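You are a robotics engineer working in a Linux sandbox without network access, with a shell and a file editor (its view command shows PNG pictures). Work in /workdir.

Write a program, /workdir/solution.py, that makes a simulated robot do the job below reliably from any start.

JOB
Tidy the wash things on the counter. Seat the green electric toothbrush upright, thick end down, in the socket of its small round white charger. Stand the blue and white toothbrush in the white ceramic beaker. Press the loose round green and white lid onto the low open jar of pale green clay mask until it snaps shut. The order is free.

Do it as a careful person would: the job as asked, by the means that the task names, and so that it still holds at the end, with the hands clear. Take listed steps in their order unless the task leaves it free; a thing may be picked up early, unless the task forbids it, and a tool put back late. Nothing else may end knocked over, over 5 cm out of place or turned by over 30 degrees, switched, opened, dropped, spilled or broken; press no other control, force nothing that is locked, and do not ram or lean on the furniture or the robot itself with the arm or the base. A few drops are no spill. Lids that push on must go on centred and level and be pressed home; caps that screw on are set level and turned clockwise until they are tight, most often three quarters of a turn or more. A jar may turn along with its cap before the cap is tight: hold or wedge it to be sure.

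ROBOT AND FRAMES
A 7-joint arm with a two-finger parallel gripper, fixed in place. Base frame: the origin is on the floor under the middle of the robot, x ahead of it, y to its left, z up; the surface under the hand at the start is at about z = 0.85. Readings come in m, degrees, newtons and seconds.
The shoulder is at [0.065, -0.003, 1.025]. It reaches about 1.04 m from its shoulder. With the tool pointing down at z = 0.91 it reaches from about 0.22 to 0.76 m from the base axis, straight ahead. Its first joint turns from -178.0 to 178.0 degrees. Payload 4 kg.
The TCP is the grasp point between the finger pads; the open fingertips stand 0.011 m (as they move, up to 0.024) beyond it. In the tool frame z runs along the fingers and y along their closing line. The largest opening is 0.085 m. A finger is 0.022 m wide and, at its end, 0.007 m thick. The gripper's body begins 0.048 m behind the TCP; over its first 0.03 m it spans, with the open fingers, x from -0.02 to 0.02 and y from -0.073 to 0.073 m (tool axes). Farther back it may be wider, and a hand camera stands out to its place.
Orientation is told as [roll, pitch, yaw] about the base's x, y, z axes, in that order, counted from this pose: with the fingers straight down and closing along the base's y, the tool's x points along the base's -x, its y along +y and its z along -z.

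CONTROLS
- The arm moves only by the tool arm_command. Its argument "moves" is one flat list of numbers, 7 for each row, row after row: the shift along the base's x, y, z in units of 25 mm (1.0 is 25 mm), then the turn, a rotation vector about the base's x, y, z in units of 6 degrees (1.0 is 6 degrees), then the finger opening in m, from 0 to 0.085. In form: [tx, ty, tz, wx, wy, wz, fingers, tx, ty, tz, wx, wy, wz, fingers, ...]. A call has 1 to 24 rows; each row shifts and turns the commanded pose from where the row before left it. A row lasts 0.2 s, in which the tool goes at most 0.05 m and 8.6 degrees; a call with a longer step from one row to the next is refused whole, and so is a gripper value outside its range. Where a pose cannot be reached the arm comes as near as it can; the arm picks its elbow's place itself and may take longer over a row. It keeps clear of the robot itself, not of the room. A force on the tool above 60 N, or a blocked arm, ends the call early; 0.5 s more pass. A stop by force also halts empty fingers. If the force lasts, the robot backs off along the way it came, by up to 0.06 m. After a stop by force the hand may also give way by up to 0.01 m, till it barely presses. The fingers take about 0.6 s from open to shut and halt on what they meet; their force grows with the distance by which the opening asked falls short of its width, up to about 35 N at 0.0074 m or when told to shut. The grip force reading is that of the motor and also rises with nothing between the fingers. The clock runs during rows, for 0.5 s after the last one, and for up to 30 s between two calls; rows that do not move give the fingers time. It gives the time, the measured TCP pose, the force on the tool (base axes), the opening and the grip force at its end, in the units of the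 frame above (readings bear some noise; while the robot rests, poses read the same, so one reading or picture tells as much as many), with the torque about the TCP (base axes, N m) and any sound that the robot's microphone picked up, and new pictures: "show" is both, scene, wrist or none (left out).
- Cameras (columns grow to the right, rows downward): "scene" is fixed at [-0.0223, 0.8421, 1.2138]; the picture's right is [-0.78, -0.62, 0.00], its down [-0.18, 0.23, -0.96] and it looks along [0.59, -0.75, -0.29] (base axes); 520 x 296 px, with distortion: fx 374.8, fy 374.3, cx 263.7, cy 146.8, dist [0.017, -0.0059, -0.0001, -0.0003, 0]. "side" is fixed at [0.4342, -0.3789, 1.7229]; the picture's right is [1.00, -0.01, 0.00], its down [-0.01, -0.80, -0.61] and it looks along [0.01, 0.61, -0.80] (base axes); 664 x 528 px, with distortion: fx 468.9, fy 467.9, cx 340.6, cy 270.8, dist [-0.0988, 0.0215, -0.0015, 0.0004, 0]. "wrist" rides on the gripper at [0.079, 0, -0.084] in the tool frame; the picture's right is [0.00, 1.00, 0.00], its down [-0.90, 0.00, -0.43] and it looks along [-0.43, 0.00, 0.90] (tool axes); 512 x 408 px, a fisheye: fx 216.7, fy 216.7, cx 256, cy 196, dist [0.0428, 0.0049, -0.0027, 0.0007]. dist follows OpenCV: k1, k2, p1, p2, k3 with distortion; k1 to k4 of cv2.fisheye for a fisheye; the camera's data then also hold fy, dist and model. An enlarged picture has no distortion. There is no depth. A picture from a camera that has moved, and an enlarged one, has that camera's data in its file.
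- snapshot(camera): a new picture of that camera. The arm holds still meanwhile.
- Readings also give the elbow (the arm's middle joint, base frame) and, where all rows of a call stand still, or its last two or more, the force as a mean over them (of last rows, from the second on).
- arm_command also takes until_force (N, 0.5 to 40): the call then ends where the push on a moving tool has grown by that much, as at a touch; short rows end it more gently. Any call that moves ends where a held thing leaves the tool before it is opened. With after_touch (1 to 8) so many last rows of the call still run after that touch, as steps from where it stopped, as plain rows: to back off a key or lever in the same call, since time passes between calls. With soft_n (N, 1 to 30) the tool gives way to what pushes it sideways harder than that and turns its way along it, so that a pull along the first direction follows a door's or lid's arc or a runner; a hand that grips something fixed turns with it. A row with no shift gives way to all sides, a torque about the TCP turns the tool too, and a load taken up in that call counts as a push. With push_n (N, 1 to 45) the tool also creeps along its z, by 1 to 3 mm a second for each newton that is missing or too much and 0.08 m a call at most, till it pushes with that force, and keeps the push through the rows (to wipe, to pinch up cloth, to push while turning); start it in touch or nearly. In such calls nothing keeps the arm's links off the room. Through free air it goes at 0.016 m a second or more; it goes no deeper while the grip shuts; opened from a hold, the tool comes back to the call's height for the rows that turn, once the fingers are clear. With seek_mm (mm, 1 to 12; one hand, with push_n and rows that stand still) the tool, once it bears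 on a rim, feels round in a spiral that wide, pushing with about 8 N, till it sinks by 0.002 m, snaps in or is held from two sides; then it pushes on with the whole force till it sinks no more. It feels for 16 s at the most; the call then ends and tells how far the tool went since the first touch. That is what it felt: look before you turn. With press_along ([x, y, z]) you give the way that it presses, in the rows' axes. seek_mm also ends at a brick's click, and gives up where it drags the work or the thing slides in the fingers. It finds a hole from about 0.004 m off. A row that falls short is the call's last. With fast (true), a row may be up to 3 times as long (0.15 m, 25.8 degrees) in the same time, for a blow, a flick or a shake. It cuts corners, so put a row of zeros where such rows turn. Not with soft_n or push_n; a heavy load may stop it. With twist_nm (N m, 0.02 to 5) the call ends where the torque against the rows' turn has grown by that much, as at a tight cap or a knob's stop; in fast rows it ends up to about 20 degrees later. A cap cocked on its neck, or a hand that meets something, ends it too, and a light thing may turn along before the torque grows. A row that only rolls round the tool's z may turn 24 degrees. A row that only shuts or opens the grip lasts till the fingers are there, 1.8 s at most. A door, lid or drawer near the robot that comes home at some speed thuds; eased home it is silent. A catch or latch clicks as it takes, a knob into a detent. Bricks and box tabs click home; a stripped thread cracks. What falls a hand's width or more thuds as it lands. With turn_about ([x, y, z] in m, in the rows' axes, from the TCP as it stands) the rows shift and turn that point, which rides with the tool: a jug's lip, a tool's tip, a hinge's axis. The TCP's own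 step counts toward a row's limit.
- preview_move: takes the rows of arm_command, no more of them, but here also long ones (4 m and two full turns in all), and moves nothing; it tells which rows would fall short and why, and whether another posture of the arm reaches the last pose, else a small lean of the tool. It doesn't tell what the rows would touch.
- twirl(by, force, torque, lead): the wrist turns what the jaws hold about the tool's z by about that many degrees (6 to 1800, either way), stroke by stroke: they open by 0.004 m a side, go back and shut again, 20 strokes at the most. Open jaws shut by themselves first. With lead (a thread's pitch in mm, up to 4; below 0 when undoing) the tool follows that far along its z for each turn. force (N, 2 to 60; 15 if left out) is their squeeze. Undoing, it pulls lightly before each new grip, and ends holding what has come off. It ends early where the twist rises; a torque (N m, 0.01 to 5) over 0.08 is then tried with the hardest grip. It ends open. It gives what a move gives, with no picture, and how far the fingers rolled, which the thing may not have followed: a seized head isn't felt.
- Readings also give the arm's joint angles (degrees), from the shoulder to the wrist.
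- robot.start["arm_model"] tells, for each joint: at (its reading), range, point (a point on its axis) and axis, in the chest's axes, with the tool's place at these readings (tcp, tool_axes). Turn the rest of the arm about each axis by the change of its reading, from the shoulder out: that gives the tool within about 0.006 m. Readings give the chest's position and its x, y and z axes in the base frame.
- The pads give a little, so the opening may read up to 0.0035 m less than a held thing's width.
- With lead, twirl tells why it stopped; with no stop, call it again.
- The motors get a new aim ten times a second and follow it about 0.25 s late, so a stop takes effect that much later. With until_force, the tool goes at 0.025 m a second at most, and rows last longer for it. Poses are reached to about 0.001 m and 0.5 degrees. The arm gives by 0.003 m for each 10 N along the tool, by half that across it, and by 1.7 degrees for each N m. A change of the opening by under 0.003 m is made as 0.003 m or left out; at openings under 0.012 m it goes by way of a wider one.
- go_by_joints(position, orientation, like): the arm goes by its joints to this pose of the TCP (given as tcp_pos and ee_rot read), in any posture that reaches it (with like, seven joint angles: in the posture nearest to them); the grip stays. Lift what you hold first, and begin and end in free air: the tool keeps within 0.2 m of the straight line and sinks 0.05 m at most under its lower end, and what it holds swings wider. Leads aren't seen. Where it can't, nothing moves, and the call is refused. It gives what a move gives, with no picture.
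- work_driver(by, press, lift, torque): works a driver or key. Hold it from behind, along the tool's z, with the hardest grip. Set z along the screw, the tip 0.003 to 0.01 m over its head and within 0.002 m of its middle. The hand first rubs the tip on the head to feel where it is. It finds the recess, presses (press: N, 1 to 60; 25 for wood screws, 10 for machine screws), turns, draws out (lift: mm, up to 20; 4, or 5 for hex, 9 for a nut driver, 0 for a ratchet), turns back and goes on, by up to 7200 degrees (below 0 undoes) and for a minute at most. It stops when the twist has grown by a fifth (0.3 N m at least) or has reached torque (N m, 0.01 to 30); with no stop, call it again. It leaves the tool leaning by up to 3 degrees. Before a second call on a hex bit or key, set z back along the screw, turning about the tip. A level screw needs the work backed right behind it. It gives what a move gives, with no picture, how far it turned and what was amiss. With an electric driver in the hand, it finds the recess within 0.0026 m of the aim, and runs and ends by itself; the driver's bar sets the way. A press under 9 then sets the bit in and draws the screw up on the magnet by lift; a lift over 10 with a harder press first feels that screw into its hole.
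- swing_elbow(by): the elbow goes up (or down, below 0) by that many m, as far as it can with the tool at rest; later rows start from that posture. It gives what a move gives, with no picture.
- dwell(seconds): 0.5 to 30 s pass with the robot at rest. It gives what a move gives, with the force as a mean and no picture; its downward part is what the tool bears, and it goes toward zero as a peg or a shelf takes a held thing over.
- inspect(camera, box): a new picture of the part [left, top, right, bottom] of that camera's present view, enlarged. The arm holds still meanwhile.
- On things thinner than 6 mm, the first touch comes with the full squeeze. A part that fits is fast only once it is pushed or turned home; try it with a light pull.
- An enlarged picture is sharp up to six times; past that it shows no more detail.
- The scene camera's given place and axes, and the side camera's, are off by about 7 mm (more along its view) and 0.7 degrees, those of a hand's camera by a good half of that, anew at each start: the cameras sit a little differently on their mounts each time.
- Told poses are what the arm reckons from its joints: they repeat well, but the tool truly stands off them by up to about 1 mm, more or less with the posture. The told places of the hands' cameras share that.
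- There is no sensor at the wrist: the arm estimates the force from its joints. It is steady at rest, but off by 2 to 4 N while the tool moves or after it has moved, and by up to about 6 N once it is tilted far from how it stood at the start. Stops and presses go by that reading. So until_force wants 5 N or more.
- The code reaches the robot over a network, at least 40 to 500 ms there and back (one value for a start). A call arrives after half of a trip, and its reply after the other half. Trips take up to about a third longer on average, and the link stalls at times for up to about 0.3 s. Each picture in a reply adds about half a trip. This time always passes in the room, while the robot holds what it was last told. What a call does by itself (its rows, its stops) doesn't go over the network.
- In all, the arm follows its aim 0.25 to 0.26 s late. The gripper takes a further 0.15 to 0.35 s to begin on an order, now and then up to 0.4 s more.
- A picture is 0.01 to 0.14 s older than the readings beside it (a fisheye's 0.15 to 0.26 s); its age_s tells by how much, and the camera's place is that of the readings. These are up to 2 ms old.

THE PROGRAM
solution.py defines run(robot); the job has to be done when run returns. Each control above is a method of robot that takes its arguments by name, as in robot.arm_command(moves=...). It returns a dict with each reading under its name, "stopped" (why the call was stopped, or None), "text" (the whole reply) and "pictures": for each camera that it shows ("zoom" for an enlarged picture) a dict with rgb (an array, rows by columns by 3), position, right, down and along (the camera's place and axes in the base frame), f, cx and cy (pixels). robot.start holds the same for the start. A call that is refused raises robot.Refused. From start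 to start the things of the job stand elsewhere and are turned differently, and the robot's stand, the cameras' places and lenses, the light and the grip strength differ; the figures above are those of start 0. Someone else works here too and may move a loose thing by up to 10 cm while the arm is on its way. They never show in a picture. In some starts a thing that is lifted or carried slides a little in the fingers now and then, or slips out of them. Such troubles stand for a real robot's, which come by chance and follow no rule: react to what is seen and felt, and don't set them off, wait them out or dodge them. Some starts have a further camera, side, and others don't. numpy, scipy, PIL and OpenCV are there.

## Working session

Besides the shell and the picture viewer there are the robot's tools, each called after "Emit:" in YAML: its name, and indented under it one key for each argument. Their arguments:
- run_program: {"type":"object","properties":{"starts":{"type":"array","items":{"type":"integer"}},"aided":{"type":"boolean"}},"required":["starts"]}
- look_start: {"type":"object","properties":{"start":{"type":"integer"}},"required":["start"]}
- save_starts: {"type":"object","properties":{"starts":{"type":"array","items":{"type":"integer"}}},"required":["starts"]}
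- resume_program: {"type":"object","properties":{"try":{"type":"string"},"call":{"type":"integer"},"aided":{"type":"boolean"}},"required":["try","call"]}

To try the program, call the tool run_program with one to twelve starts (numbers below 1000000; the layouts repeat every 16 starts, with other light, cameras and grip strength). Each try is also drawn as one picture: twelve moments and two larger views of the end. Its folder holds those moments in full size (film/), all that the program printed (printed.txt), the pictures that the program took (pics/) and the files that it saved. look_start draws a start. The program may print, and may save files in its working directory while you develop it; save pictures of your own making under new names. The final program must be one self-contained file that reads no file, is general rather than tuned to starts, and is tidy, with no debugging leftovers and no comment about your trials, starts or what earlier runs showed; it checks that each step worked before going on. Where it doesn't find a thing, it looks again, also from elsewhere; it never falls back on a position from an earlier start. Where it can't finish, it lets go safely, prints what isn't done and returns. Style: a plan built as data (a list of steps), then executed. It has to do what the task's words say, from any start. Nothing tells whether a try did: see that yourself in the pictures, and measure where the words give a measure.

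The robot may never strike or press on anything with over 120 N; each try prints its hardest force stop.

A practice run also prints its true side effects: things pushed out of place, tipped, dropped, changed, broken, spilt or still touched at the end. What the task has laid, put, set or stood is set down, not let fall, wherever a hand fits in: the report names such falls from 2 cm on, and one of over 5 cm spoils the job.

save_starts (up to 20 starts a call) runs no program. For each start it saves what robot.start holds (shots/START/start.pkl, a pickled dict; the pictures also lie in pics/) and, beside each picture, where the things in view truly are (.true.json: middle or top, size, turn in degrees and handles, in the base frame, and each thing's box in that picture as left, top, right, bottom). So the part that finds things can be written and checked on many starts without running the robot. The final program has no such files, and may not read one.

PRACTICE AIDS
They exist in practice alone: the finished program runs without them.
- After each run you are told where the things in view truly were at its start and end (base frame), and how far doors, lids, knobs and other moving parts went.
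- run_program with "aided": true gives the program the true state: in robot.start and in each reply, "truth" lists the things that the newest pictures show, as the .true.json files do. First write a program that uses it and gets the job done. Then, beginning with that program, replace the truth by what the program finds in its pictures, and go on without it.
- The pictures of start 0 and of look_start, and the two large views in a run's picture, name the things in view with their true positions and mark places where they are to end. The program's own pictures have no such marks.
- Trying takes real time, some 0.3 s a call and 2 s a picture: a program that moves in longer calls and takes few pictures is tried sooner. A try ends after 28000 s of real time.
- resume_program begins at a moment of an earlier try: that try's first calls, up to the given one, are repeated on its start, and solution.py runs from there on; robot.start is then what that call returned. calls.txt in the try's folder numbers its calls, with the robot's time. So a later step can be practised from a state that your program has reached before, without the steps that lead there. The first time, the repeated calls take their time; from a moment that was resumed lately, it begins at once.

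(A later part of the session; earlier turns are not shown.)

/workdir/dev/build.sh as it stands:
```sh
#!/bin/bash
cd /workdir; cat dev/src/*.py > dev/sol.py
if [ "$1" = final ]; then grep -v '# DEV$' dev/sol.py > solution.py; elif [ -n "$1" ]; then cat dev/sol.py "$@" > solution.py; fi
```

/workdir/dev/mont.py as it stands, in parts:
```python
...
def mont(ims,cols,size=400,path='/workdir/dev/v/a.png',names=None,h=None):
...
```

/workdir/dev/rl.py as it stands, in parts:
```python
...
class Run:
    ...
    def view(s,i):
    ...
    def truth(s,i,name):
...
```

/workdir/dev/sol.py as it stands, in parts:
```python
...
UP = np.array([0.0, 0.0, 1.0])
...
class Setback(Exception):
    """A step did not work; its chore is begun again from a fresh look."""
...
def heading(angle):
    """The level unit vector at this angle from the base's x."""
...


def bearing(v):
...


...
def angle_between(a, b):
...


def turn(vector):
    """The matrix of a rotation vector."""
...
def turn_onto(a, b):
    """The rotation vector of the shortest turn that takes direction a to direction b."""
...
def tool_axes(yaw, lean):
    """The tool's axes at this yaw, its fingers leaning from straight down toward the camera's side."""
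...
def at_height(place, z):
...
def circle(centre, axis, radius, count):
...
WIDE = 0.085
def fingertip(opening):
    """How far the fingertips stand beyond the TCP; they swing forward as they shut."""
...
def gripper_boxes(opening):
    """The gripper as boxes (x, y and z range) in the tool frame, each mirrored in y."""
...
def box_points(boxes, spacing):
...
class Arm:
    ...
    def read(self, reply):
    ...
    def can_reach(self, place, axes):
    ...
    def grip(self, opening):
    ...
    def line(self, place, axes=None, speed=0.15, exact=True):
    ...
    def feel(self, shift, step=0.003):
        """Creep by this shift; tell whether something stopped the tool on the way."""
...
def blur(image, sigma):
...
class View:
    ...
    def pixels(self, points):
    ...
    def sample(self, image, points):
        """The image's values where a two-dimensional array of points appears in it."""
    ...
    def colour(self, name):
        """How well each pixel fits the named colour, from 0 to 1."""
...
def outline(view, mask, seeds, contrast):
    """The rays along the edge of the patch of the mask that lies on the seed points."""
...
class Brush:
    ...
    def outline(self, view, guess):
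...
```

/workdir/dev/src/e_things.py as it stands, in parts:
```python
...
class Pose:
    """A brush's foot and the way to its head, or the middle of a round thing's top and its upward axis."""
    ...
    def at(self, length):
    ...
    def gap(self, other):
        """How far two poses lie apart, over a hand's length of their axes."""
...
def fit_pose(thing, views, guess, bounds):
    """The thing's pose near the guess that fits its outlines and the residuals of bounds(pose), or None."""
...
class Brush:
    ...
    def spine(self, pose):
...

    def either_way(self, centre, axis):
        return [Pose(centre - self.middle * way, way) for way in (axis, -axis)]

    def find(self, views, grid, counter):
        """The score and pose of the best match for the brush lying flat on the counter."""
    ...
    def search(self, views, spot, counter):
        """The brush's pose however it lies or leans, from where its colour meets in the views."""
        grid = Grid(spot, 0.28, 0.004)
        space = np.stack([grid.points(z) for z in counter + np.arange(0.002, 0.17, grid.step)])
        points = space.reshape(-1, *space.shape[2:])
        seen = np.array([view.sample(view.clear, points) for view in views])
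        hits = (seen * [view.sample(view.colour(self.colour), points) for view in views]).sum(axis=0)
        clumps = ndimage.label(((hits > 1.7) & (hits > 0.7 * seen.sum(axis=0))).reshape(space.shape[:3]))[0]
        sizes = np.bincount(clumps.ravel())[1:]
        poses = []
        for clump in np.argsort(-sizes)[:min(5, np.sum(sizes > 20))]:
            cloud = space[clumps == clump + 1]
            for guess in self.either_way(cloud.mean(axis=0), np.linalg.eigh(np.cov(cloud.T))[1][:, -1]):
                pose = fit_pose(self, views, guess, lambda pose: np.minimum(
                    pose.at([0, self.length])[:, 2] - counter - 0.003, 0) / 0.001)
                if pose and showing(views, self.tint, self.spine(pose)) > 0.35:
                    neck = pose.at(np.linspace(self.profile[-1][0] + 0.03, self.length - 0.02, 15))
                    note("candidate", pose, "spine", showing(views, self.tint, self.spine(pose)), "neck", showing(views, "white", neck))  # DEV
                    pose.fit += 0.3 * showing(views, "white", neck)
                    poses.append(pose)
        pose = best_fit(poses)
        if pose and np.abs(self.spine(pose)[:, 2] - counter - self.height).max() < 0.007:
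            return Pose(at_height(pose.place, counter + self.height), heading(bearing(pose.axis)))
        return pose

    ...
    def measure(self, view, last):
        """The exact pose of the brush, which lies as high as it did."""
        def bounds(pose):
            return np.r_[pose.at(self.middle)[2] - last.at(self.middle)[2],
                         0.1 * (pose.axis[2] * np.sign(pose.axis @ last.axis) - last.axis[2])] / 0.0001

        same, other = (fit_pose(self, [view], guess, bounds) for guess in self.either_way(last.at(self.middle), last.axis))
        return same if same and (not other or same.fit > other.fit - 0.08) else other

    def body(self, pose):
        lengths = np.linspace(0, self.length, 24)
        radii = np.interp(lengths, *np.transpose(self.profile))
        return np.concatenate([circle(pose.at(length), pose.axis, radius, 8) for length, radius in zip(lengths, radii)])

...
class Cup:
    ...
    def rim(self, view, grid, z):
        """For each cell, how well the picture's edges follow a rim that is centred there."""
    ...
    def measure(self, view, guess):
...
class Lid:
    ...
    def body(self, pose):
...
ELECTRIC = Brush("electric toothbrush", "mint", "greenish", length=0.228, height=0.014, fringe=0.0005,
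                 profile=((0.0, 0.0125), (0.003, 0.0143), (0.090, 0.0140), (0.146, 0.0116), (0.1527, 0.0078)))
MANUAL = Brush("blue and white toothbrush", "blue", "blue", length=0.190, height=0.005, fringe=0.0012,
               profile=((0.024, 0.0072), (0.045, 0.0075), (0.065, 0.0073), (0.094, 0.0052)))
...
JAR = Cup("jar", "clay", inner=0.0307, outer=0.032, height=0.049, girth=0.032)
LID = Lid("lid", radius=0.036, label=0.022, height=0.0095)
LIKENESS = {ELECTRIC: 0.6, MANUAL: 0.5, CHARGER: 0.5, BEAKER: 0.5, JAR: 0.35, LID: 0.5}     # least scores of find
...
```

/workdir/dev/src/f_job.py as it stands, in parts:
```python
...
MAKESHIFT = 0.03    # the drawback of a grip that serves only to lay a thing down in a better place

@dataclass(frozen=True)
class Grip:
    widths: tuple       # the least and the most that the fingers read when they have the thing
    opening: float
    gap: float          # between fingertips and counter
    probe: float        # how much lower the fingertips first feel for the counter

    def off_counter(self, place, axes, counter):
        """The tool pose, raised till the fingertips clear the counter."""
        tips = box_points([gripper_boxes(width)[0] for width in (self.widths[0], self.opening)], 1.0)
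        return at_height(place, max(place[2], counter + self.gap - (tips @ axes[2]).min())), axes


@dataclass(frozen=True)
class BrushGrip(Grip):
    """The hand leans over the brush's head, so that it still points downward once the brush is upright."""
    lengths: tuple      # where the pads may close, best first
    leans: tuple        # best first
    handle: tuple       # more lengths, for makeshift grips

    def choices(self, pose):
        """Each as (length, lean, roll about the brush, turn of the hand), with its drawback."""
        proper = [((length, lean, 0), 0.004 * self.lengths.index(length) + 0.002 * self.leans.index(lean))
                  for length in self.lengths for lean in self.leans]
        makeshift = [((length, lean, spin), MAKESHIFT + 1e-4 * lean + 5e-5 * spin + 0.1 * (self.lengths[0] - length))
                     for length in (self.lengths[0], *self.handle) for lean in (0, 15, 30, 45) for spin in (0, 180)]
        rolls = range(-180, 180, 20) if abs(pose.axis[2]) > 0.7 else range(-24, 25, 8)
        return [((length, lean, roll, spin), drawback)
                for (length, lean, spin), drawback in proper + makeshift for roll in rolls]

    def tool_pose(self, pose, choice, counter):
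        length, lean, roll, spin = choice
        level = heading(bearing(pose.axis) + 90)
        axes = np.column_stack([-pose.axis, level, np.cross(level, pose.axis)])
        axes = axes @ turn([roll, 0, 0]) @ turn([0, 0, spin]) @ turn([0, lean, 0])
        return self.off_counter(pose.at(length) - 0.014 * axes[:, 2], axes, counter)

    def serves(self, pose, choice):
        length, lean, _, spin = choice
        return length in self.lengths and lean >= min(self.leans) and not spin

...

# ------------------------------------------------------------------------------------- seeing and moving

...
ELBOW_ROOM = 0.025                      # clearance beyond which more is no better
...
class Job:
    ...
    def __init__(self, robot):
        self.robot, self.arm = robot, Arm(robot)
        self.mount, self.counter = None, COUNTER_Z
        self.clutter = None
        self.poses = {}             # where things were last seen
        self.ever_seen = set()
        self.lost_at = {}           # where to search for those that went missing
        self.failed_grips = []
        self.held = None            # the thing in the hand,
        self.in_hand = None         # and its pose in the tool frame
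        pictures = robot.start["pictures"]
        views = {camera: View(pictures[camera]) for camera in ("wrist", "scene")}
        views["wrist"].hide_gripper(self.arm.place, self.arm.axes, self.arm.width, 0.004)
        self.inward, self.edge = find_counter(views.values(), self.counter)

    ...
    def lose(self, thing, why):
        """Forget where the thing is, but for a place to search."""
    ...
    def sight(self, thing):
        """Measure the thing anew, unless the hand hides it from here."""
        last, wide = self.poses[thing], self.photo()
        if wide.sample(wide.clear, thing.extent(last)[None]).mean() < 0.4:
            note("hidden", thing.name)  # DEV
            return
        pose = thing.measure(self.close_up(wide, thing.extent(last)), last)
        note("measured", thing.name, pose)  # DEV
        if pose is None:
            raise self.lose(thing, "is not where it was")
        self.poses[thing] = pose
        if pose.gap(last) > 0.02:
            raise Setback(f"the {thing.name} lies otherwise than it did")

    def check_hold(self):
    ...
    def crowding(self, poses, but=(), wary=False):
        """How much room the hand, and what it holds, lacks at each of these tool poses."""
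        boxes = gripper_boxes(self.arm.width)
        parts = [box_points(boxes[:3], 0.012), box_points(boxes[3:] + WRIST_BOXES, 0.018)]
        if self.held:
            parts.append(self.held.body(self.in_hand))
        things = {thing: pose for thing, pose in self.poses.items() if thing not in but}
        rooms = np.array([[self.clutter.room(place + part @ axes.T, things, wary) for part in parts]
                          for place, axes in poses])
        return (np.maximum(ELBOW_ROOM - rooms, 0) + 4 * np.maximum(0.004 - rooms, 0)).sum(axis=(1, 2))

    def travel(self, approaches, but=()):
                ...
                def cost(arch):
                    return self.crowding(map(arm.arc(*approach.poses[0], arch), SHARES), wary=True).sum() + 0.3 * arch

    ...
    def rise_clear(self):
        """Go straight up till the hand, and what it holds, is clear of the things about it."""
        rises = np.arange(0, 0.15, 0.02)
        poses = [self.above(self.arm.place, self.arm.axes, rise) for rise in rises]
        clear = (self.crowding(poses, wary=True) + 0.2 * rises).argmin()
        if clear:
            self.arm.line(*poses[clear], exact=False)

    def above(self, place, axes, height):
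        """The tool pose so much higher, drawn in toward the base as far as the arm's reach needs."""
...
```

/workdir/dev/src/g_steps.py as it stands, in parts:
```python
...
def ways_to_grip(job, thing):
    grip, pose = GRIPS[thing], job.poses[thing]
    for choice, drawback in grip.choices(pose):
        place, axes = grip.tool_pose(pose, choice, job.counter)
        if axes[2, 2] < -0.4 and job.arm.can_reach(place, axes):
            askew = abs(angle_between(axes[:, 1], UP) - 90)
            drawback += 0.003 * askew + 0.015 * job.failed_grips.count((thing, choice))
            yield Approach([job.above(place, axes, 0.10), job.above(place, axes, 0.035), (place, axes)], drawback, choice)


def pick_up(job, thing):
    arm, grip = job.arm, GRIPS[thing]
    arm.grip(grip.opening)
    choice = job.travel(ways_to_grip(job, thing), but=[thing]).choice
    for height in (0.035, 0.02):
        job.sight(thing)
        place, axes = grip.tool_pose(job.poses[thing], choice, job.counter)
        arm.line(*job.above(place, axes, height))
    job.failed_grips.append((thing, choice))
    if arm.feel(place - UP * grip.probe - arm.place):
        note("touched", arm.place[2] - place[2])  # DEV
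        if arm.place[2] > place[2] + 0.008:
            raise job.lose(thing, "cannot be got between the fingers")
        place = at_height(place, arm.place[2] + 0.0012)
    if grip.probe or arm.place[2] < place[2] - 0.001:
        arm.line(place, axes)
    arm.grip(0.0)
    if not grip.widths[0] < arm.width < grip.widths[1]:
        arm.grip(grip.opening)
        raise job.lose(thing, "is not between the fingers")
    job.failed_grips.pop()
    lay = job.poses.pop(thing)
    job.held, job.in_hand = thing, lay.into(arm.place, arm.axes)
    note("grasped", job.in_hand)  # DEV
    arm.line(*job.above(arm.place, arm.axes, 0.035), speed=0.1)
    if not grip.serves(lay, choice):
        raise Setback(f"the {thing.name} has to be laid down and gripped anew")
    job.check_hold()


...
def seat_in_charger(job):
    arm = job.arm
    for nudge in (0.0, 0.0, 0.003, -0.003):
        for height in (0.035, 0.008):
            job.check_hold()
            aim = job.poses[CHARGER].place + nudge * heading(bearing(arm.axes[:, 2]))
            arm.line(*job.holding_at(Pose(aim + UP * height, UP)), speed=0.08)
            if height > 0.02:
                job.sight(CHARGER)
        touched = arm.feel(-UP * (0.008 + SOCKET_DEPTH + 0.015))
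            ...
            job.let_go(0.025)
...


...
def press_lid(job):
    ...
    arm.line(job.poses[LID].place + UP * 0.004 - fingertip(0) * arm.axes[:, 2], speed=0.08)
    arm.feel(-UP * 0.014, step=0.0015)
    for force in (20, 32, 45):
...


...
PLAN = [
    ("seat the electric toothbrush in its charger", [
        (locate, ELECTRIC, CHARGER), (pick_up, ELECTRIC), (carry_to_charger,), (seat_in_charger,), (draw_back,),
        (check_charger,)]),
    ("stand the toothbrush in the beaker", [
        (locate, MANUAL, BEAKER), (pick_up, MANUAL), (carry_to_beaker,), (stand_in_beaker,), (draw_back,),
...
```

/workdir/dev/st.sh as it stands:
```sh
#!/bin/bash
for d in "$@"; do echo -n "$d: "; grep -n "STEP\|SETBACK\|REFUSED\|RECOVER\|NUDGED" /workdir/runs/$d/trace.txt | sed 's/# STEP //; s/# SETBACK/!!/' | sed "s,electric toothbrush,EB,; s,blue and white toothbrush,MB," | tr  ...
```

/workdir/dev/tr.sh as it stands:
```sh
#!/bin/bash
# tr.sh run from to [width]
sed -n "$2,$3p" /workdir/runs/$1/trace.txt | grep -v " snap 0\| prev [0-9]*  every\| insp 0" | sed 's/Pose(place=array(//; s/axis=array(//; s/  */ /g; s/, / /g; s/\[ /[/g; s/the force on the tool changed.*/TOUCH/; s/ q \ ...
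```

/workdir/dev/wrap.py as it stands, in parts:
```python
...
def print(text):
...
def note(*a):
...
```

```bash
cd /workdir/dev; ./tr.sh 010_start8 55 80 170 | grep "fit\|TRUE"; echo; ./tr.sh 010_start11 115 141 190 | grep -v "# fit";  ./tr.sh 010_start11 174 260 150 | grep "travel (0\|touched\|TRUE tooth\| 2 t"
```

```text
 TRUE electric toothbrush [0.365 0.218 0.864] -133.0 90
# fit [7.6255 -27.2452 0.0003 -2.5346 0. -0.3269] quality 0.86 of 202
# fit [12.2561 -31.5593 0.0002 4.4874 0. -0.3219] quality 0.89 of 202
# measured electric toothbrush [0.3986 0.1865 0.8645]) [-0.7531 0.658  0. ]) fit=np.float64(0.8577081815306888))
# fit [53.5787 -46.6735 0.0001 1.7281 0.0001 -0.0691] quality 0.89 of 176
# fit [55.6029 -48.3245 0.0003 -0.4153 0.0016 -0.6972] quality 0.64 of 176
# measured electric toothbrush [0.4504 0.1379 0.8645]) [-0.7299 0.6836 0. ]) fit=np.float64(0.8905540384806131))

# STEP pick_up
101 2 t: 94.2 [0.7522 0.0162 1.1352] [0.2 -45.2 23.6] F [-4.1 -1.0 2.5] w 0.026
# rated 125 [(0.005 0.03 (0.122 20 -8 0)) (0.001 0.034 (0.085 0 0 0)) (0.011 0.026 (0.13 20 -8 0))]
# travel (0.122 20 -8 0) arch 0.0 [0 0 0 0 0 0 0 0 0 0 0 0 0 0 0 0 0 0]
105 20 t: 99.8 [0.6671 -0.2535 1.056] [-30.2 9.1 144.9] F [-3.0 -0.9 2.3] w 0.026
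106 20 t: 104.4 [0.4961 -0.448 0.9789] [8.6 19.9 -86.8] F [-3.4 -0.8 1.7] w 0.026
# measured blue and white toothbrush [0.5171 -0.3391 0.8547]) [-0.0133 -0.9999 0. ]) fit=np.float64(0.9819462469200817))
112 6 t: 106.9 [0.5131 -0.4651 0.9142] [8.5 19.6 -87.8] F [-2.3 -2.3 1.3] w 0.026
# measured blue and white toothbrush [0.5171 -0.3392 0.8547]) [-0.0127 -0.9999 0. ]) fit=np.float64(0.9808778663943757))
118 4 t: 109.1 [0.5135 -0.466 0.8985] [8.5 20.1 -87.7] F [-3.2 -0.5 2.0] w 0.026
119 10 {'until_force': 10} t: 112.0 [0.514 -0.4663 0.8784] [8.5 20.1 -87.8] F [-1.8 -1.3 3.2] w 0.026 stopped in row 10: TOUCH
# touched -0.0007992106032636004
121 4 t: 113.4 [0.5137 -0.4657 0.8795] [8.5 19.6 -87.8] F [-3.2 -0.7 0.9] w 0.026
122 2 t: 114.8 [0.5137 -0.4663 0.8816] [8.6 19.5 -87.8] F [-2.5 -0.3 5.4] w 0.0
 TRUE toothbrush [0.517 -0.433 0.858] -89.0 11
123 2 t: 116.3 [0.5137 -0.4657 0.8791] [8.6 19.5 -87.8] F [-2.8 -0.6 2.1] w 0.026
# SETBACK the blue and white toothbrush is not between the fingers
125 1 t: 117.1 [0.5137 -0.4657 0.8793] [8.6 19.5 -87.8] F [-2.8 -0.6 2.1] w 0.026
159 2 t: 142.1 [0.3736 -0.2883 1.0584] [0.0 16.6 142.4] F [-1.0 0.5 1.0] w 0.026
# travel (0.13 20 -8 0) arch 0.0 [0 0 0 0 0 0 0 0 0 0 0 0 0 0 0 0 0 0]
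# touched -0.0006992006227101166
179 2 t: 158.7 [0.5165 -0.4736 0.8809] [8.5 19.8 -86.1] F [-2.5 -1.5 3.8] w 0.0
 TRUE toothbrush [0.52 -0.433 0.858] -87.0 6
180 2 t: 160.7 [0.5164 -0.4736 0.8808] [8.5 19.9 -86.1] F [-2.9 -0.6 0.3] w 0.026
 TRUE toothbrush [0.521 -0.432 0.858] -87.0 0
184 2 t: 165.7 [0.4824 -0.4377 0.9987] [8.5 19.8 -86.1] F [-2.3 -0.2 2.4] w 0.0852
216 2 t: 185.7 [0.3746 -0.2881 1.0588] [0.0 16.4 142.5] F [-2.1 -0.5 0.9] w 0.026
# travel (0.04 0 0 0) arch 0.0 [0 0 0 0 0 0 0 0 0 0 0 0 0 0 0 0 0 0]
# touched -0.0009069454213656014
236 2 t: 202.1 [0.5189 -0.3818 0.8748] [0.1 0.0 -86.6] F [-2.6 -0.3 1.6] w 0.0151
 TRUE toothbrush [0.522 -0.432 0.858] -87.0 0
 TRUE toothbrush [0.522 -0.433 0.893] -87.0 0
```

```bash
cd /workdir/dev; python - <<'E'
p='src/f_job.py'; s=open(p).read()
a=s.index('@dataclass(frozen=True)\nclass Grip'); b=s.index('# ------------------------------------------------------------------------------------- seeing and moving')
s=s[:a]+'''@dataclass(frozen=True)
class Grip:
    widths: tuple       # the least and the most that the fingers read when they have the thing
    opening: float
    gap: float          # between fingertips and counter
    probe: float        # how much lower the fingertips first feel for the counter
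    askew: float        # the drawback for each degree by which the closing line is off level

    def off_counter(self, place, axes, counter):
        """The tool pose, raised till the fingertips clear the counter."""
        tips = box_points([gripper_boxes(width)[0] for width in (self.widths[0], self.opening)], 1.0)
        return at_height(place, max(place[2], counter + self.gap - (tips @ axes[2]).min())), axes


@dataclass(frozen=True)
class BrushGrip(Grip):
    """The hand leans over the brush's head, so that it still points downward once the brush is upright."""
    lengths: tuple      # where the pads may close, best first
    leans: tuple        # best first
    handle: tuple       # more lengths, for makeshift grips

    def choices(self, pose):
        """Each as (length, lean, roll about the brush, turn of the hand), with its drawback."""
        ways = [*itertools.product(self.lengths, self.leans, [0]),
                *itertools.product((self.lengths[0], *self.handle), (0, 15), (0, 180)),
                *itertools.product(self.handle, (30, 45), (0, 180))]
        rolls = range(-180, 180, 20) if abs(pose.axis[2]) > 0.7 else range(-24, 25, 8)
        return [((length, lean, roll, spin), 0.1 * (self.lengths[0] - length) + 2e-4 * abs(self.leans[0] - lean) + 5e-5 * spin)
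                for length, lean, spin in ways for roll in rolls]

    def tool_pose(self, pose, choice, counter):
        length, lean, roll, spin = choice
        level = heading(bearing(pose.axis) + 90)
        axes = np.column_stack([-pose.axis, level, np.cross(level, pose.axis)])
        axes = axes @ turn([roll, 0, 0]) @ turn([0, 0, spin]) @ turn([0, lean, 0])
        return self.off_counter(pose.at(length) - 0.014 * axes[:, 2], axes, counter)

    def serves(self, job, pose, choice):
        length, lean, _, spin = choice
        return length in self.lengths and lean in self.leans and not spin

    def laying_axes(self, in_hand, yaw):
        return tool_axes(yaw, np.degrees(np.arctan(in_hand.axis[2] / in_hand.axis[0])))


@dataclass(frozen=True)
class LidGrip(Grip):
    """The pads close on the lid's rim. Upside down, it is taken with a low hand and stood on edge, to tip over."""
    low_lean, tipping_lean = 60, -50

    def choices(self, pose):
        """Each as (yaw, counted from the way out from the base, and lean), with its drawback."""
        yaws = {yaw: 2e-5 * abs(yaw - 180) for yaw in range(30, 331, 15)}
        leans = {lean: 8e-4 * abs(lean) for lean in range(-30, 31, 10)}
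        if pose.axis[2] < 0:
            leans[self.low_lean] = -MAKESHIFT
        return [((yaw, lean), yaws[yaw] + leans[lean]) for yaw in yaws for lean in leans]

    def tool_pose(self, pose, choice, counter):
        yaw, lean = choice
        axes = turn(turn_onto(UP, pose.axis * np.sign(pose.axis[2]))) @ tool_axes(bearing(pose.place) + yaw, lean)
        return self.off_counter(pose.at(LID.middle) - 0.012 * np.cos(np.radians(lean)) * axes[:, 2], axes, counter)

    def serves(self, job, pose, choice):
        """Right side up, and with a lean at which the hand reaches the jar."""
        over = job.poses[JAR].place + UP * 0.06
        return pose.axis[2] > 0 and any(job.arm.can_reach(over, tool_axes(bearing(over) + yaw, choice[1]))
                                        for yaw in (45, 135))

    def laying_axes(self, in_hand, yaw):
        lean = -np.degrees(np.arctan(in_hand.axis[0] / in_hand.axis[2]))
        return tool_axes(yaw, self.tipping_lean if lean > self.low_lean - 10 else lean)


GRIPS = {
    ELECTRIC: BrushGrip(widths=(0.020, 0.031), opening=0.044, gap=0.003, probe=0.0, askew=0.002,
                        lengths=(0.131,), leans=(45, 38, 30), handle=(0.06, 0.03)),
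    MANUAL: BrushGrip(widths=(0.003, 0.018), opening=0.026, gap=0.001, probe=0.010, askew=0.01,
                      lengths=(0.130, 0.122), leans=(27, 20), handle=(0.085, 0.06, 0.035)),
    LID: LidGrip(widths=(0.067, 0.077), opening=WIDE, gap=0.001, probe=0.0, askew=0.003)}


'''+s[b:]
s=s.replace("(np.maximum(ELBOW_ROOM - rooms, 0) + 4 *","(np.maximum(ELBOW_ROOM - rooms, 0) ** 2 / ELBOW_ROOM + 2 *")
s=s.replace("wary=True).sum() + 0.3 * arch","wary=True).sum() + 0.15 * arch").replace("wary=True) + 0.2 * rises","wary=True) + 0.1 * rises")
s=s.replace("""        if pose is None:
            raise self.lose(thing, "is not where it was")
        self.poses[thing] = pose
        if pose.gap(last) > 0.02:
            raise Setback(f"the {thing.name} lies otherwise than it did")
""","""        if pose is None or pose.gap(last) > 0.018:
            raise self.lose(thing, "is not where it was")
        self.poses[thing] = pose
""")
s=s.replace("        self.failed_grips = []\n","        self.failed_grips = {thing: [] for thing in GRIPS}\n")
open(p,'w').write(s)

p='src/g_steps.py'; s=open(p).read()
s=s.replace("""            askew = abs(angle_between(axes[:, 1], UP) - 90)
            drawback += 0.003 * askew + 0.015 * job.failed_grips.count((thing, choice))
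""","""            drawback += grip.askew * abs(angle_between(axes[:, 1], UP) - 90)
            drawback += 0 if grip.serves(job, pose, choice) else MAKESHIFT
            drawback += sum(0.02 * (failed[0] == choice[0]) + 0.01 * (failed[1:] == choice[1:])
                            for failed in job.failed_grips[thing])
""")
s=s.replace("job.failed_grips.append((thing, choice))","job.failed_grips[thing].append(choice)").replace("job.failed_grips.pop()","job.failed_grips[thing].clear()")
s=s.replace("place[2] + 0.008:","place[2] + 0.012:")
s=s.replace("arm.line(*job.above(arm.place, arm.axes, 0.035), speed=0.1)","arm.line(*job.above(arm.place, arm.axes, 0.035), speed=0.1, exact=False)")
s=s.replace("grip.serves(lay, choice)","grip.serves(job, lay, choice)")
s=s.replace("""    arm = job.arm
    arm.grip(0.0)
    arm.line(job.poses[LID].place + UP * 0.004 - fingertip(0) * arm.axes[:, 2], speed=0.08)
""","""    \"\"\"Press on its middle with the shut fingers, as upright as the arm's reach allows.\"\"\"
    arm = job.arm
    arm.grip(0.0)
    for share in np.linspace(1, 0, 6):
        axes = turn(share * turn_onto(arm.axes[:, 2], -UP)) @ arm.axes
        place = job.poses[LID].place + UP * 0.005 - fingertip(0) * axes[:, 2]
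        if arm.can_reach(place + UP * 0.02, axes):
            break
    arm.line(place, axes, speed=0.08)
""")
s=s.replace("arm.feel(-UP * 0.014, step=0.0015)","arm.feel(-UP * 0.015, step=0.0015)")
open(p,'w').write(s)

p='src/e_things.py'; s=open(p).read()
a=s.index('        """The exact pose of the brush, which lies as high as it did."""'); b=s.index('    def body(self, pose):\n        lengths')
s=s[:a]+'''        """The exact pose of the brush, which lies as high and as steep as it did."""
        pose = fit_pose(self, [view], last, lambda pose: np.r_[(pose.at(self.middle) - last.at(self.middle))[2] / 0.0001,
                                                               (pose.axis - last.axis)[2] / 0.001])
        tinted_or_hidden = blur(np.maximum(view.colour(self.tint), 1 - view.clear), 3.0)
        note("ends", pose and view.sample(tinted_or_hidden, self.spine(pose)[None, [1, -2]]))  # DEV
        return pose if pose and view.sample(tinted_or_hidden, self.spine(pose)[None, [1, -2]]).min() > 0.2 else None

'''+s[b:]
s=s.replace('''    def either_way(self, centre, axis):
        return [Pose(centre - self.middle * way, way) for way in (axis, -axis)]

''','')
s=s.replace("""            for guess in self.either_way(cloud.mean(axis=0), np.linalg.eigh(np.cov(cloud.T))[1][:, -1]):
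                pose = fit_pose(self, views, guess, lambda pose: np.minimum(
                    pose.at([0, self.length])[:, 2] - counter - 0.003, 0) / 0.001)
""","""            for way in np.outer([1, -1], np.linalg.eigh(np.cov(cloud.T))[1][:, -1]):
                pose = fit_pose(self, views, Pose(cloud.mean(axis=0) - self.middle * way, way),
                                lambda pose: np.minimum(pose.at([0, self.length])[:, 2] - counter - 0.003, 0) / 0.001)
""")
open(p,'w').write(s)
E
./build.sh dev/wrap.py; cat > t10.py <<'E'
"""replay sights of brushes"""
from rl import *
import sys
from multiprocessing import Pool
def one(d):
    r=Run(d.split('/')[-1]); last={}; res=[]
    for i,(k,a,rep) in enumerate(r.log):
        if k=='note' and a[0] in('survey','search','measured') and 'toothbrush' in a[1]:
            thing=[t for t in LIKENESS if t.name==a[1]][0]
            if a[0]=='measured' and isinstance(last[thing],tuple):
                j=max(j for j in range(i) if r.log[j][0]=='inspect')
                out=[]; builtins.note=lambda *a: out.append(a)
                p=thing.measure(r.view(j),Pose(*last[thing]))
                e=[o[1] for o in out if o[0]=='ends'][0]
                res.append(f"{a[1][0]}:{'-' if e is None else round(float(e.min()),1)}/{p and round(p.gap(Pose(*last[thing]))*1000)}")
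            last[thing]=a[-1]
    return d[-11:]+' '+' '.join(res)
if __name__=='__main__':
    for l in Pool(4).map(one,sorted(sum([glob.glob('/workdir/runs/'+p) for p in sys.argv[1:]],[]))): print(l)
E
python t10.py '009*' '010*'; python t7.py '009*' '010_start[4-68]' '010_start1[012]' | sed 's/np.float64//g; s/array//' | cut -c1-125
```

```text
/009_start0 e:1.0/1 e:1.0/1 b:1.0/2 b:1.0/2 b:1.0/1 b:1.0/0
/009_start1 e:1.0/3 e:1.0/1 e:1.0/1 e:1.0/0 b:1.0/1 b:1.0/0
009_start13 e:1.0/1 e:1.0/1 b:1.0/4 b:1.0/0
/009_start2 e:1.0/1 e:1.0/1 b:1.0/4 b:1.0/0
/009_start3 e:1.0/5 e:-/None e:1.0/0 e:1.0/0 b:1.0/5 b:1.0/0
/009_start9 e:1.0/5 e:1.0/0 e:1.0/1 e:1.0/1 e:1.0/2 e:1.0/4 e:1.0/2 e:1.0/1 e:1.0/0 e:1.0/0 b:1.0/4 b:1.0/0
010_start10 e:1.0/6 e:1.0/0 e:1.0/1 e:1.0/0 e:1.0/1 e:1.0/0 b:1.0/3 b:1.0/1 b:1.0/1 b:1.0/0
010_start11 e:1.0/1 e:1.0/0 b:1.0/2 b:1.0/0 b:1.0/1 b:1.0/0 b:1.0/3 b:1.0/1 b:1.0/1 b:1.0/1
010_start12 e:1.0/4 e:1.0/0 b:1.0/3 b:-/None b:1.0/1 b:1.0/0
010_start14 e:1.0/1 e:1.0/1 b:1.0/4 b:1.0/0
010_start15 e:1.0/5 e:1.0/0 e:1.0/2 e:1.0/1 e:1.0/0 e:1.0/1 b:1.0/2 b:1.0/0 b:1.0/3 b:1.0/1 b:1.0/0 b:0.0/None b:0.9/1 b:1.0/1 b:1.0/0 b:1.0/1 b:1.0/1 b:1.0/1 b:1.0/0
/010_start4 e:1.0/7 e:1.0/0 e:1.0/1 e:1.0/0 b:1.0/2 b:-/None b:1.0/1 b:1.0/0
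/010_start6 e:1.0/2 e:1.0/1 b:1.0/5 b:-/None b:1.0/2 b:1.0/1 b:1.0/1 b:1.0/0
/010_start7 e:1.0/5 e:1.0/1 b:1.0/3 b:1.0/0
/010_start8 e:1.0/3 e:0.0/None e:0.0/None e:1.0/3 e:1.0/0 e:1.0/1 e:1.0/0 b:1.0/2 b:1.0/0 b:1.0/2 b:1.0/2
009_start0 156 blue 1.0s [0.464, 0.173, 0.858] 132.0 0 -> (([-0.6,  0.6, -2.3]), 132, 90) [(1.26, 0.9, 0.98), (0.84, 0.89, 0.
009_start1 96 elec 0.9s [0.376, 0.308, 0.864] 42.0 90 -> (([-0.2, -1. ,  0.5]), 131, 90) [(1.22, 0.96, 0.98), (0.71, 0.96, 0.
009_start1 268 lid 0.3s [0.749, -0.151, 0.855] 131.0 0 -> (([0.1, 0.6, 0.2]), 0, 0) [] [0.99]
009_start2 229 lid 0.3s [0.361, -0.472, 0.902] -55.0 4 -> (([-0.4, -0.3, -2.2]), -45, 4) [] [0.96]
009_start3 79 elec 1.0s [0.234, 0.312, 0.864] 61.0 90 -> (([-0. , -0.5, -1. ]), 151, 90) [(1.24, 0.94, 0.98), (0.7, 0.96, 0.0
009_start9 98 elec 1.0s [-0.025, 0.457, 0.864] 92.0 90 -> (([ 0.9, -0.6, -0.8]), -178, 90) [(1.25, 0.97, 0.98), (0.66, 0.95, 
009_start9 166 elec 1.6s [-0.116, 0.524, 0.864] 86.0 90 -> (([ 0.4, -1.2, -0.8]), 177, 90) [(1.04, 0.96, 0.98), (0.63, 0.94, 
009_start9 229 elec 1.0s [-0.118, 0.53, 0.866] 89.0 89 -> (([ 1.1, -0.5, -2.8]), 180, 90) [(1.19, 0.96, 0.98), (0.64, 0.97, 0
009_start9 295 elec 1.0s [-0.116, 0.437, 0.864] 91.0 90 -> (([ 1. , -0.7, -0.8]), -179, 90) [(1.25, 0.97, 0.98), (0.67, 0.96,
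010_start4 102 elec 0.9s [0.383, 0.327, 0.864] 36.0 90 -> (([-0.5, -1.7,  1.8]), 126, 90) [(1.21, 0.96, 0.98), (0.68, 0.96, 0
010_start4 215 blue 0.9s [0.663, -0.004, 0.858] 133.0 0 -> (([-2.6,  1.5, -1.2]), 134, 90) [(1.23, 0.9, 0.87), (0.89, 0.89, 0
010_start4 329 lid 0.3s [0.689, -0.16, 0.855] 147.0 0 -> (([-1.3,  1.2,  1.6]), 0, 0) [] [0.98]
010_start6 148 blue 0.9s [0.59, -0.031, 0.858] 115.0 0 -> (([-1.8,  1.4, -3.7]), 115, 90) [(1.25, 0.89, 0.98), (0.85, 0.85, 0
010_start6 213 blue 1.0s [0.473, 0.089, 0.858] 134.0 11 -> (([-2.6,  0.7, -3.7]), 134, 90) [(1.24, 0.89, 0.98), (0.83, 0.88, 
010_start8 147 elec 0.9s [0.384, 0.279, 0.864] 47.0 90 -> (([ 0.9, -1.1,  0.5]), 136, 90) [(1.21, 0.96, 0.97), (0.7, 0.94, 0.
010_start8 268 blue 0.9s [0.513, -0.02, 0.858] 131.0 11 -> (([-2.1,  0.7, -2.5]), 131, 90) [(1.26, 0.89, 0.98), (0.88, 0.9, 0
010_start8 381 lid 0.3s [0.713, -0.102, 0.855] 176.0 0 -> (([-0.1, -0.3,  0.2]), 0, 0) [] [0.99]
010_start10 102 elec 0.9s [0.437, 0.313, 0.864] 34.0 90 -> (([ 0.4, -1. ,  1.7]), 124, 90) [(1.25, 0.95, 0.98), (0.75, 0.96, 
010_start10 159 elec 0.9s [0.437, 0.314, 0.864] 35.0 90 -> (([ 0.2, -0.6,  1.7]), 124, 90) [(1.24, 0.95, 0.98), (0.77, 0.97, 
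010_start10 286 blue 0.8s [0.498, 0.108, 0.858] 128.0 0 -> (([-1. ,  0.7, -1.3]), 127, 90) [(1.26, 0.89, 0.98), (0.87, 0.9, 0
010_start11 157 blue 0.9s [0.517, -0.433, 0.858] -89.0 11 -> (([-0. , -0.8, -3.3]), -89, 90) [(1.23, 0.88, 0.9), (0.92, 0.89,
010_start11 214 blue 0.9s [0.521, -0.432, 0.858] -87.0 0 -> (([ 0.2, -1.4, -3.3]), -87, 90) [(1.21, 0.88, 0.83), (0.94, 0.89,
010_start11 280 blue 0.8s [0.46, -0.288, 0.858] -84.0 11 -> (([ 0.4, -1.7, -3.3]), -84, 90) [(1.25, 0.89, 0.97), (0.87, 0.88,
010_start12 150 blue 0.9s [0.461, 0.105, 0.858] -119.0 11 -> (([-0.2, -1.5, -3.1]), -119, 90) [(1.23, 0.9, 0.98), (0.84, 0.93
```

```bash
cd /workdir/dev; python - <<'E'
p='src/g_steps.py'; s=open(p).read()
s=s.replace("    job.failed_grips[thing].append(choice)\n","")
s=s.replace("    for height in (0.035, 0.02):\n","    job.failed_grips[thing].append(choice)      # till it proves good\n    for height in (0.035, 0.02):\n")
open(p,'w').write(s)
E
cat > inj_lid.py <<'E'

# practice only: turn the lid upside down first, then do its chore
def _upset(job):
    if getattr(job, 'upset', False): return
    grip = GRIPS[LID]
    keep = LidGrip.choices, LidGrip.serves
    LidGrip.choices = lambda self, pose: [((yaw, 60), 2e-5 * abs(yaw - 180)) for yaw in range(30, 331, 15)]
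    LidGrip.serves = lambda *a: False
    try:
        pick_up(job, LID)
    finally:
        LidGrip.choices, LidGrip.serves = keep
        job.upset = job.held is not None
PLAN[:] = [(PLAN[2][0], [PLAN[2][1][0], (_upset,), *PLAN[2][1][1:]])]
E
./build.sh dev/wrap.py dev/inj_lid.py
```

```text
(no output)
```

Emit:
run_program:
  starts: [7,14]
  aided: true

```text
start 7: the program ran to its end; ended at 468 s after 334 calls; force stops 0; side effects: none; picture: runs/011_start7/film.png
truly, at the start (base frame, m): electric toothbrush middle [0.379, 0.028, 0.864], turned -177.0 degrees; charging cup top [0.831, 0.009, 0.863], turned 93.0 degrees; toothbrush middle [0.336, -0.239, 0.858], turned -22.0 degrees; brush mug top [0.73, -0.079, 0.857], turned -21.0 degrees; clay mask jar middle [0.328, -0.654, 0.875], turned -146.0 degrees; lid middle [0.681, -0.34, 0.938], turned -83.0 degrees; lid middle [0.6, -0.495, 0.932], turned -77.0 degrees; lid middle [0.684, -0.39, 0.938], turned -92.0 degrees; tumbler middle [0.577, -0.105, 0.903], turned 93.0 degrees; guest tray middle [0.649, -0.302, 0.861], turned 93.0 degrees; small conditioner bottle middle [0.681, -0.34, 0.899], turned -83.0 degrees; small shower gel bottle middle [0.6, -0.495, 0.893], turned -77.0 degrees; lid middle [0.432, -0.544, 0.855], turned 93.0 degrees; small shampoo bottle middle [0.684, -0.39, 0.899], turned -92.0 degrees; coaster middle [0.577, -0.105, 0.852], turned 93.0 degrees; toothbrush key middle [0.38, 0.021, 0.878], slid to -0.0 (shut 0.0, open 0.002)
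truly, at the end (base frame, m): electric toothbrush middle [0.379, 0.028, 0.864], turned -177.0 degrees; charging cup top [0.831, 0.009, 0.863], turned 93.0 degrees; toothbrush middle [0.334, -0.242, 0.858], turned -24.0 degrees; brush mug top [0.73, -0.079, 0.857], turned -21.0 degrees; clay mask jar middle [0.328, -0.654, 0.875], turned -146.0 degrees; lid middle [0.328, -0.654, 0.898], turned 22.0 degrees; lid middle [0.6, -0.495, 0.932], turned -77.0 degrees; small shower gel bottle middle [0.6, -0.495, 0.893], turned -77.0 degrees; top right drawer middle [0.51, -0.679, 0.667], slid to 0.0 (shut 0.0, open 0.42); face cloth middle [0.685, -0.727, 0.853], its own corners [[0.83, -0.848, 0.853], [0.811, -0.601, 0.853], [0.557, -0.615, 0.853], [0.576, -0.862, 0.853]], 100% lying open; lid middle [0.684, -0.39, 0.938], turned -92.0 degrees; small shampoo bottle middle [0.684, -0.39, 0.899], turned -92.0 degrees
truly, parts that move: toothbrush key slides from 0 (shut) to 2 (open) mm: -0 at the start, -0 to -0 on the way, -0 at the end; hair dryer switch slides from 0 (shut) to 16 (open) mm: 0 at the start, 0 to 0 on the way, 0 at the end; make-up mirror light key slides from 0 (shut) to 2 (open) mm: -0 at the start, -0 to -0 on the way, -0 at the end; top right drawer slides from 0 (shut) to 420 (open) mm: 0 at the start, 0 to 0 on the way, 0 at the end
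the lid has to be laid down and gripped anew.
the lid is not between the fingers.
the lid is not between the fingers.
the lid is not where it was.
the lid is not between the fingers.
the lid has to be laid down and gripped anew.
the lid has to be laid down and gripped anew.
the lid has to be laid down and gripped anew.
All done.

start 14: the program ran to its end; ended at 677 s after 397 calls; force stops 0; side effects: none; picture: runs/011_start14/film.png
truly, at the start (base frame, m): electric toothbrush middle [0.372, -0.062, 0.864], turned 180.0 degrees; charging cup top [0.822, -0.107, 0.863], turned 90.0 degrees; toothbrush middle [0.386, -0.304, 0.858], turned -107.0 degrees; brush mug top [0.702, -0.159, 0.857], turned -79.0 degrees; clay mask jar middle [0.467, -0.408, 0.875], turned 174.0 degrees; toothbrush key middle [0.372, -0.068, 0.878], slid to -0.0 (shut 0.0, open 0.002); tumbler middle [0.592, -0.107, 0.903], turned 90.0 degrees; tumbler middle [0.561, -0.206, 0.903], turned 90.0 degrees; coaster middle [0.592, -0.107, 0.852], turned 90.0 degrees; coaster middle [0.561, -0.206, 0.852], turned 90.0 degrees; hair dryer middle [0.64, 0.065, 0.888], turned 90.0 degrees; hair dryer switch middle [0.65, 0.011, 0.904], slid to 0.0 (shut 0.0, open 0.016); toothbrush beaker middle [0.702, -0.159, 0.903], turned -79.0 degrees; lid middle [0.651, -0.447, 0.938], turned -86.0 degrees; guest tray middle [0.621, -0.407, 0.861], turned 90.0 degrees
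truly, at the end (base frame, m): electric toothbrush middle [0.372, -0.062, 0.864], turned 180.0 degrees; charging cup top [0.822, -0.107, 0.863], turned 90.0 degrees; toothbrush middle [0.385, -0.303, 0.858], turned -107.0 degrees; brush mug top [0.702, -0.159, 0.857], turned -79.0 degrees; clay mask jar middle [0.477, -0.341, 0.875], turned 175.0 degrees; lid middle [0.358, -0.485, 0.855], turned 13.0 degrees; lid middle [0.56, -0.596, 0.932], turned -80.0 degrees; small shower gel bottle middle [0.56, -0.596, 0.893], turned -80.0 degrees; lid middle [0.651, -0.447, 0.938], turned -86.0 degrees; guest tray middle [0.621, -0.407, 0.861], turned 90.0 degrees; lid middle [0.65, -0.497, 0.938], turned -95.0 degrees; small conditioner bottle middle [0.651, -0.447, 0.899], turned -86.0 degrees; small shampoo bottle middle [0.65, -0.497, 0.899], turned -95.0 degrees; tumbler middle [0.561, -0.206, 0.903], turned 90.0 degrees; coaster middle [0.561, -0.206, 0.852], turned 90.0 degrees; nail brush middle [0.69, -0.607, 0.867], turned 165.0 degrees
truly, parts that move: toothbrush key slides from 0 (shut) to 2 (open) mm: -0 at the start, -0 to -0 on the way, -0 at the end; hair dryer switch slides from 0 (shut) to 16 (open) mm: 0 at the start, 0 to 0 on the way, 0 at the end; make-up mirror light key slides from 0 (shut) to 2 (open) mm: -0 at the start, -0 to -0 on the way, -0 at the end
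the lid has to be laid down and gripped anew.
the lid has to be laid down and gripped anew.
the lid is not between the fingers.
the lid has to be laid down and gripped anew.
the lid has to be laid down and gripped anew.
the lid has to be laid down and gripped anew.
the lid has to be laid down and gripped anew.
the lid has to be laid down and gripped anew.
the lid has to be laid down and gripped anew.
the lid has to be laid down and gripped anew.
Not done: press the lid onto the jar
```

```bash
cd /workdir/dev; for s in 14 7; do echo == $s; grep "# travel ([0-9]\|# search\|SETBACK\|# touched\|TRUE clay\|until_force" -A1 ../runs/011_start$s/trace.txt | grep "# travel ([0-9]\|# search\|SETBACK\|# touched\|TRUE" | sed 's/Pose(place=array(//; s/axis=array(//; s/  */ /g; s/, / /g; s/ arch.*//; s/fit=.*//; s/SETBACK the lid//; s/laid down.*//' | cut -c1-90 | head -36 | tr '\n' ';'; echo; done; ./st.sh 011_start14 | cut -c1-300
```

```text
== 14
 TRUE clay mask jar [0.467 -0.408 0.875] 174.0 0;# travel (165 60);#  has to be ; TRUE lid [0.346 -0.448 0.887] 133.0 110;# search lid [ 0.3456 -0.4195 0.8575]) [ 0.273  0.2953 -0.9156]) ;# travel (90 60);#  has to be ; TRUE lid [0.345 -0.407 0.887] 12.0 80;# search lid [ 0.3562 -0.4549 0.8465]) [ 0.0863 0.2776 -0.9568]) ;# travel (150 60);#  is not between the fingers;# search lid [ 0.3936 -0.4542 0.8492]) [-0.1695 -0.0099 -0.9855]) ;# travel (240 60); TRUE clay mask jar [0.477 -0.341 0.875] 175.0 0;#  has to be ; TRUE lid [0.344 -0.448 0.887] -10.0 80;# search lid [ 0.3512 -0.4867 0.8562]) [-0.1804 0.0464 -0.9825]) ;# travel (210 60);#  has to be ; TRUE lid [0.346 -0.454 0.888] -176.0 80;# search lid [ 0.348  -0.4973 0.8496]) [-0.0462 0.1731 -0.9838]) ;# travel (165 60);#  has to be ; TRUE lid [0.346 -0.448 0.888] 9.0 81;# search lid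 [ 0.352  -0.4882 0.8553]) [ 0.084  0.1913 -0.9779]) ;# travel (120 60);#  has to be ; TRUE lid [0.346 -0.454 0.887] -179.0 82;# search lid [ 0.3588 -0.4879 0.8547]) [ 0.1348 0.2056 -0.9693]) ;# travel (120 60);#  has to be ; TRUE lid [0.345 -0.453 0.887] 3.0 84;# search lid [ 0.3437 -0.4876 0.8572]) [ 0.2354 0.131  -0.963 ]) ;# travel (90 60);#  has to be ; TRUE lid [0.347 -0.455 0.887] 35.0 86;
== 7
 TRUE clay mask jar [0.328 -0.654 0.875] -146.0 0;# travel (165 60);#  has to be ; TRUE lid [0.444 -0.188 0.886] -39.0 110;# search lid [ 0.448  -0.2083 0.8503]) [-0.1286 0.0497 -0.9905]) ;# travel (135 60);#  is not between the fingers;# search lid [ 0.4141 -0.2275 0.8498]) [ 0.1104 -0.1087 -0.9879]) ;# travel (105 60);#  is not between the fingers;# search lid [ 0.4489 -0.2462 0.8512]) [-0.1437 0.0579 -0.9879]) ;# travel (210 0);#  is not where it was;# search lid [ 0.4466 -0.2445 0.8601]) [-0.2061 0.1319 -0.9696]) ;# travel (225 60);#  is not between the fingers;# search lid [ 0.4413 -0.2062 0.8507]) [-0.0883 -0.2242 -0.9705]) ;# travel (270 60);#  has to be ; TRUE lid [0.444 -0.189 0.889] -177.0 84;# search lid [ 0.4411 -0.1501 0.8504]) [-0.0593 -0.215  -0.9748]) ;# travel (270 60);#  has to be ; TRUE lid [0.444 -0.188 0.888] 1.0 83;# search lid [ 0.4541 -0.1493 0.8509]) [-0. -0. -1.]) ;# travel (300 60);#  has to be ; TRUE lid [0.444 -0.187 0.887] 173.0 70;# search lid [ 0.4504 -0.21  0.8604]) [0. 0. 1.]) ;# travel (225 10); TRUE clay mask jar [0.328 -0.653 0.875] -146.0 0; TRUE lid [0.329 -0.654 0.899] 21.0 0; TRUE clay mask jar [0.328 -0.654 0.875] -146.0 0; TRUE lid [0.328 -0.654 0.899] 21.0 0;
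011_start14: 1:locate;44:_upset;64:!! the lid has to be laid down and gripped anew;81:locate;110:_upset;111:pick_up;134:!! the lid has to be laid down and gripped anew;150:locate;178:_upset;179:pick_up;200:!! the lid is not between the fingers;204:locate;231:_upset;232:pick_up;255:!! the lid has to 
```

```bash
cd /workdir/dev; grep -n "TRUE clay" ../runs/011_start14/trace.txt | head; ./tr.sh 011_start14 232 252 150 | grep -v "# fit"; cat > t11.py <<'E'
from rl import *
import sys
ims=[]
for name in sys.argv[1:]:
    r=Run(name)
    for i,(k,a,rep) in enumerate(r.log):
        if k=='note' and a[0]=='search' and a[1]=='lid':
            s=i-1
            while not (r.log[s][0]=='note' and r.log[s][1][0] in('STEP','search','survey')): s-=1
            views=[r.view(j) for j in range(s,i) if r.log[j][0]=='snapshot']
            t=r.truth(i,'lid'); c=np.array(t['centre']); way=UP if t['tilt']<90 else -UP
            g=Pose(at_height(c,r.counter-LID.middle)-LID.middle*way,way)
            p=fit_pose(LID,views,g,lambda p:np.r_[p.axis[:2]/0.002,(p.place[2]-g.place[2])/0.002])
            q=fit_pose(LID,views,g,lambda p:p.axis[:2]/0.3)
            print(t['tilt'],p and (round(float(p.fit),2),np.round((p.at(LID.middle)-c)*1000,1).tolist()),q and (round(float(q.fit),2),round(angle_between(q.axis,UP))),end=' | ')
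            if len(ims)<8 and t['tilt']>90:
                for v in views:
                    px=v.pixels(c).astype(int); im=cv2.resize(np.clip(v.rgb[max(px[1]-40,0):px[1]+40,px[0]-40:px[0]+40],0,255).astype('u1'),None,fx=4,fy=4)
                    for e in v.pixels(v.place+LID.outline(v,g)): cv2.circle(im,tuple(((e-[px[0]-40,max(px[1]-40,0)]+.5)*4).astype(int).tolist()),1,(255,0,0),-1)
                    ims.append(cv2.resize(im,(320,320)))
mont(ims,4,240)
E
python t11.py 011_start14 011_start7
```

```text
7:   TRUE clay mask jar [0.467, -0.408, 0.875] 174.0 0
243:   TRUE clay mask jar [0.477, -0.341, 0.875] 175.0 0
# STEP pick_up
212 2 t: 233.7 [0.2452 -0.315 1.0275] [-0.1 7.6 127.8] F [0.5 0.3 1.3] w 0.0846
# rated 147 [(0.011 0.015 (240 60)) (0.013 0.015 (225 60)) (0.006 0.023 (255 60))]
# travel (240 60) arch 0.0 [0 0 0 0 0 0 0 0 0 0 0 0 0 0 0 0 0 0]
216 14 t: 238.4 [0.3898 -0.4558 0.9707] [-2.2 50.0 -170.9] F [4.0 0.2 -0.4] w 0.0846
# measured lid [0.3927 -0.4557 0.8492]) [-0.1699 -0.01  -0.9854]) fit=np.float64(0.6343727426924544))
221 6 t: 241.3 [0.389 -0.4564 0.9057] [-1.9 50.5 -170.6] F [4.4 -0.4 0.0] w 0.0846
 TRUE clay mask jar [0.477 -0.341 0.875] 175.0 0
# measured lid [0.3929 -0.4566 0.8491]) [-0.1699 -0.01  -0.9854]) fit=np.float64(0.9307617818994515))
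226 4 t: 243.9 [0.3891 -0.4574 0.8915] [-2.2 50.1 -171.3] F [3.9 1.0 1.2] w 0.0846
227 7 {'until_force': 10} t: 246.1 [0.3887 -0.4576 0.8699] [-2.1 50.0 -171.2] F [3.9 1.5 0.2] w 0.0846
228 2 t: 248.2 [0.389 -0.4567 0.8699] [-2.1 50.0 -171.2] F [4.3 1.9 0.8] w 0.0714
 TRUE lid [0.393 -0.456 0.855] -27.0 180
# grasped [-0.0134 0.0011 0.0163]) [-0.8638 0.0024 0.5039]) fit=0.0)
166 None (0.86, 156) | 180 (0.7, [-1.3, -1.4, 2.0]) (0.82, 163) | 180 (0.77, [2.7, 2.2, 1.5]) (0.85, 170) | 180 (0.76, [0.1, -0.8, 4.4]) (0.83, 169) | 180 (0.8, [0.5, -0.2, -2.1]) (0.9, 170) | 180 (0.74, [0.9, -0.6, 5.6]) (0.84, 168) | 180 (0.71, [0.0, -0.5, 5.5]) (0.85, 166) | 180 (0.72, [0.6, 0.1, -2.1]) (0.81, 164) | 180 (0.82, [1.2, -0.0, -2.2]) (0.88, 171) | 180 (0.7, [0.5, -1.0, -0.5]) (0.71, 172) | 180 (0.77, [0.3, 0.2, -0.9]) (0.83, 171) | 180 (0.7, [0.6, -1.0, -0.4]) (0.72, 171) | 180 None (0.74, 166) | 180 (0.59, [0.9, 0.8, 2.0]) (0.78, 166) | 180 (0.61, [-0.1, -0.5, -0.3]) (0.76, 167) | 180 (0.8, [0.2, 0.1, -0.3]) (0.8, 178) | 0 (0.96, [0.4, -0.8, -1.6]) (0.96, 2) | 
```

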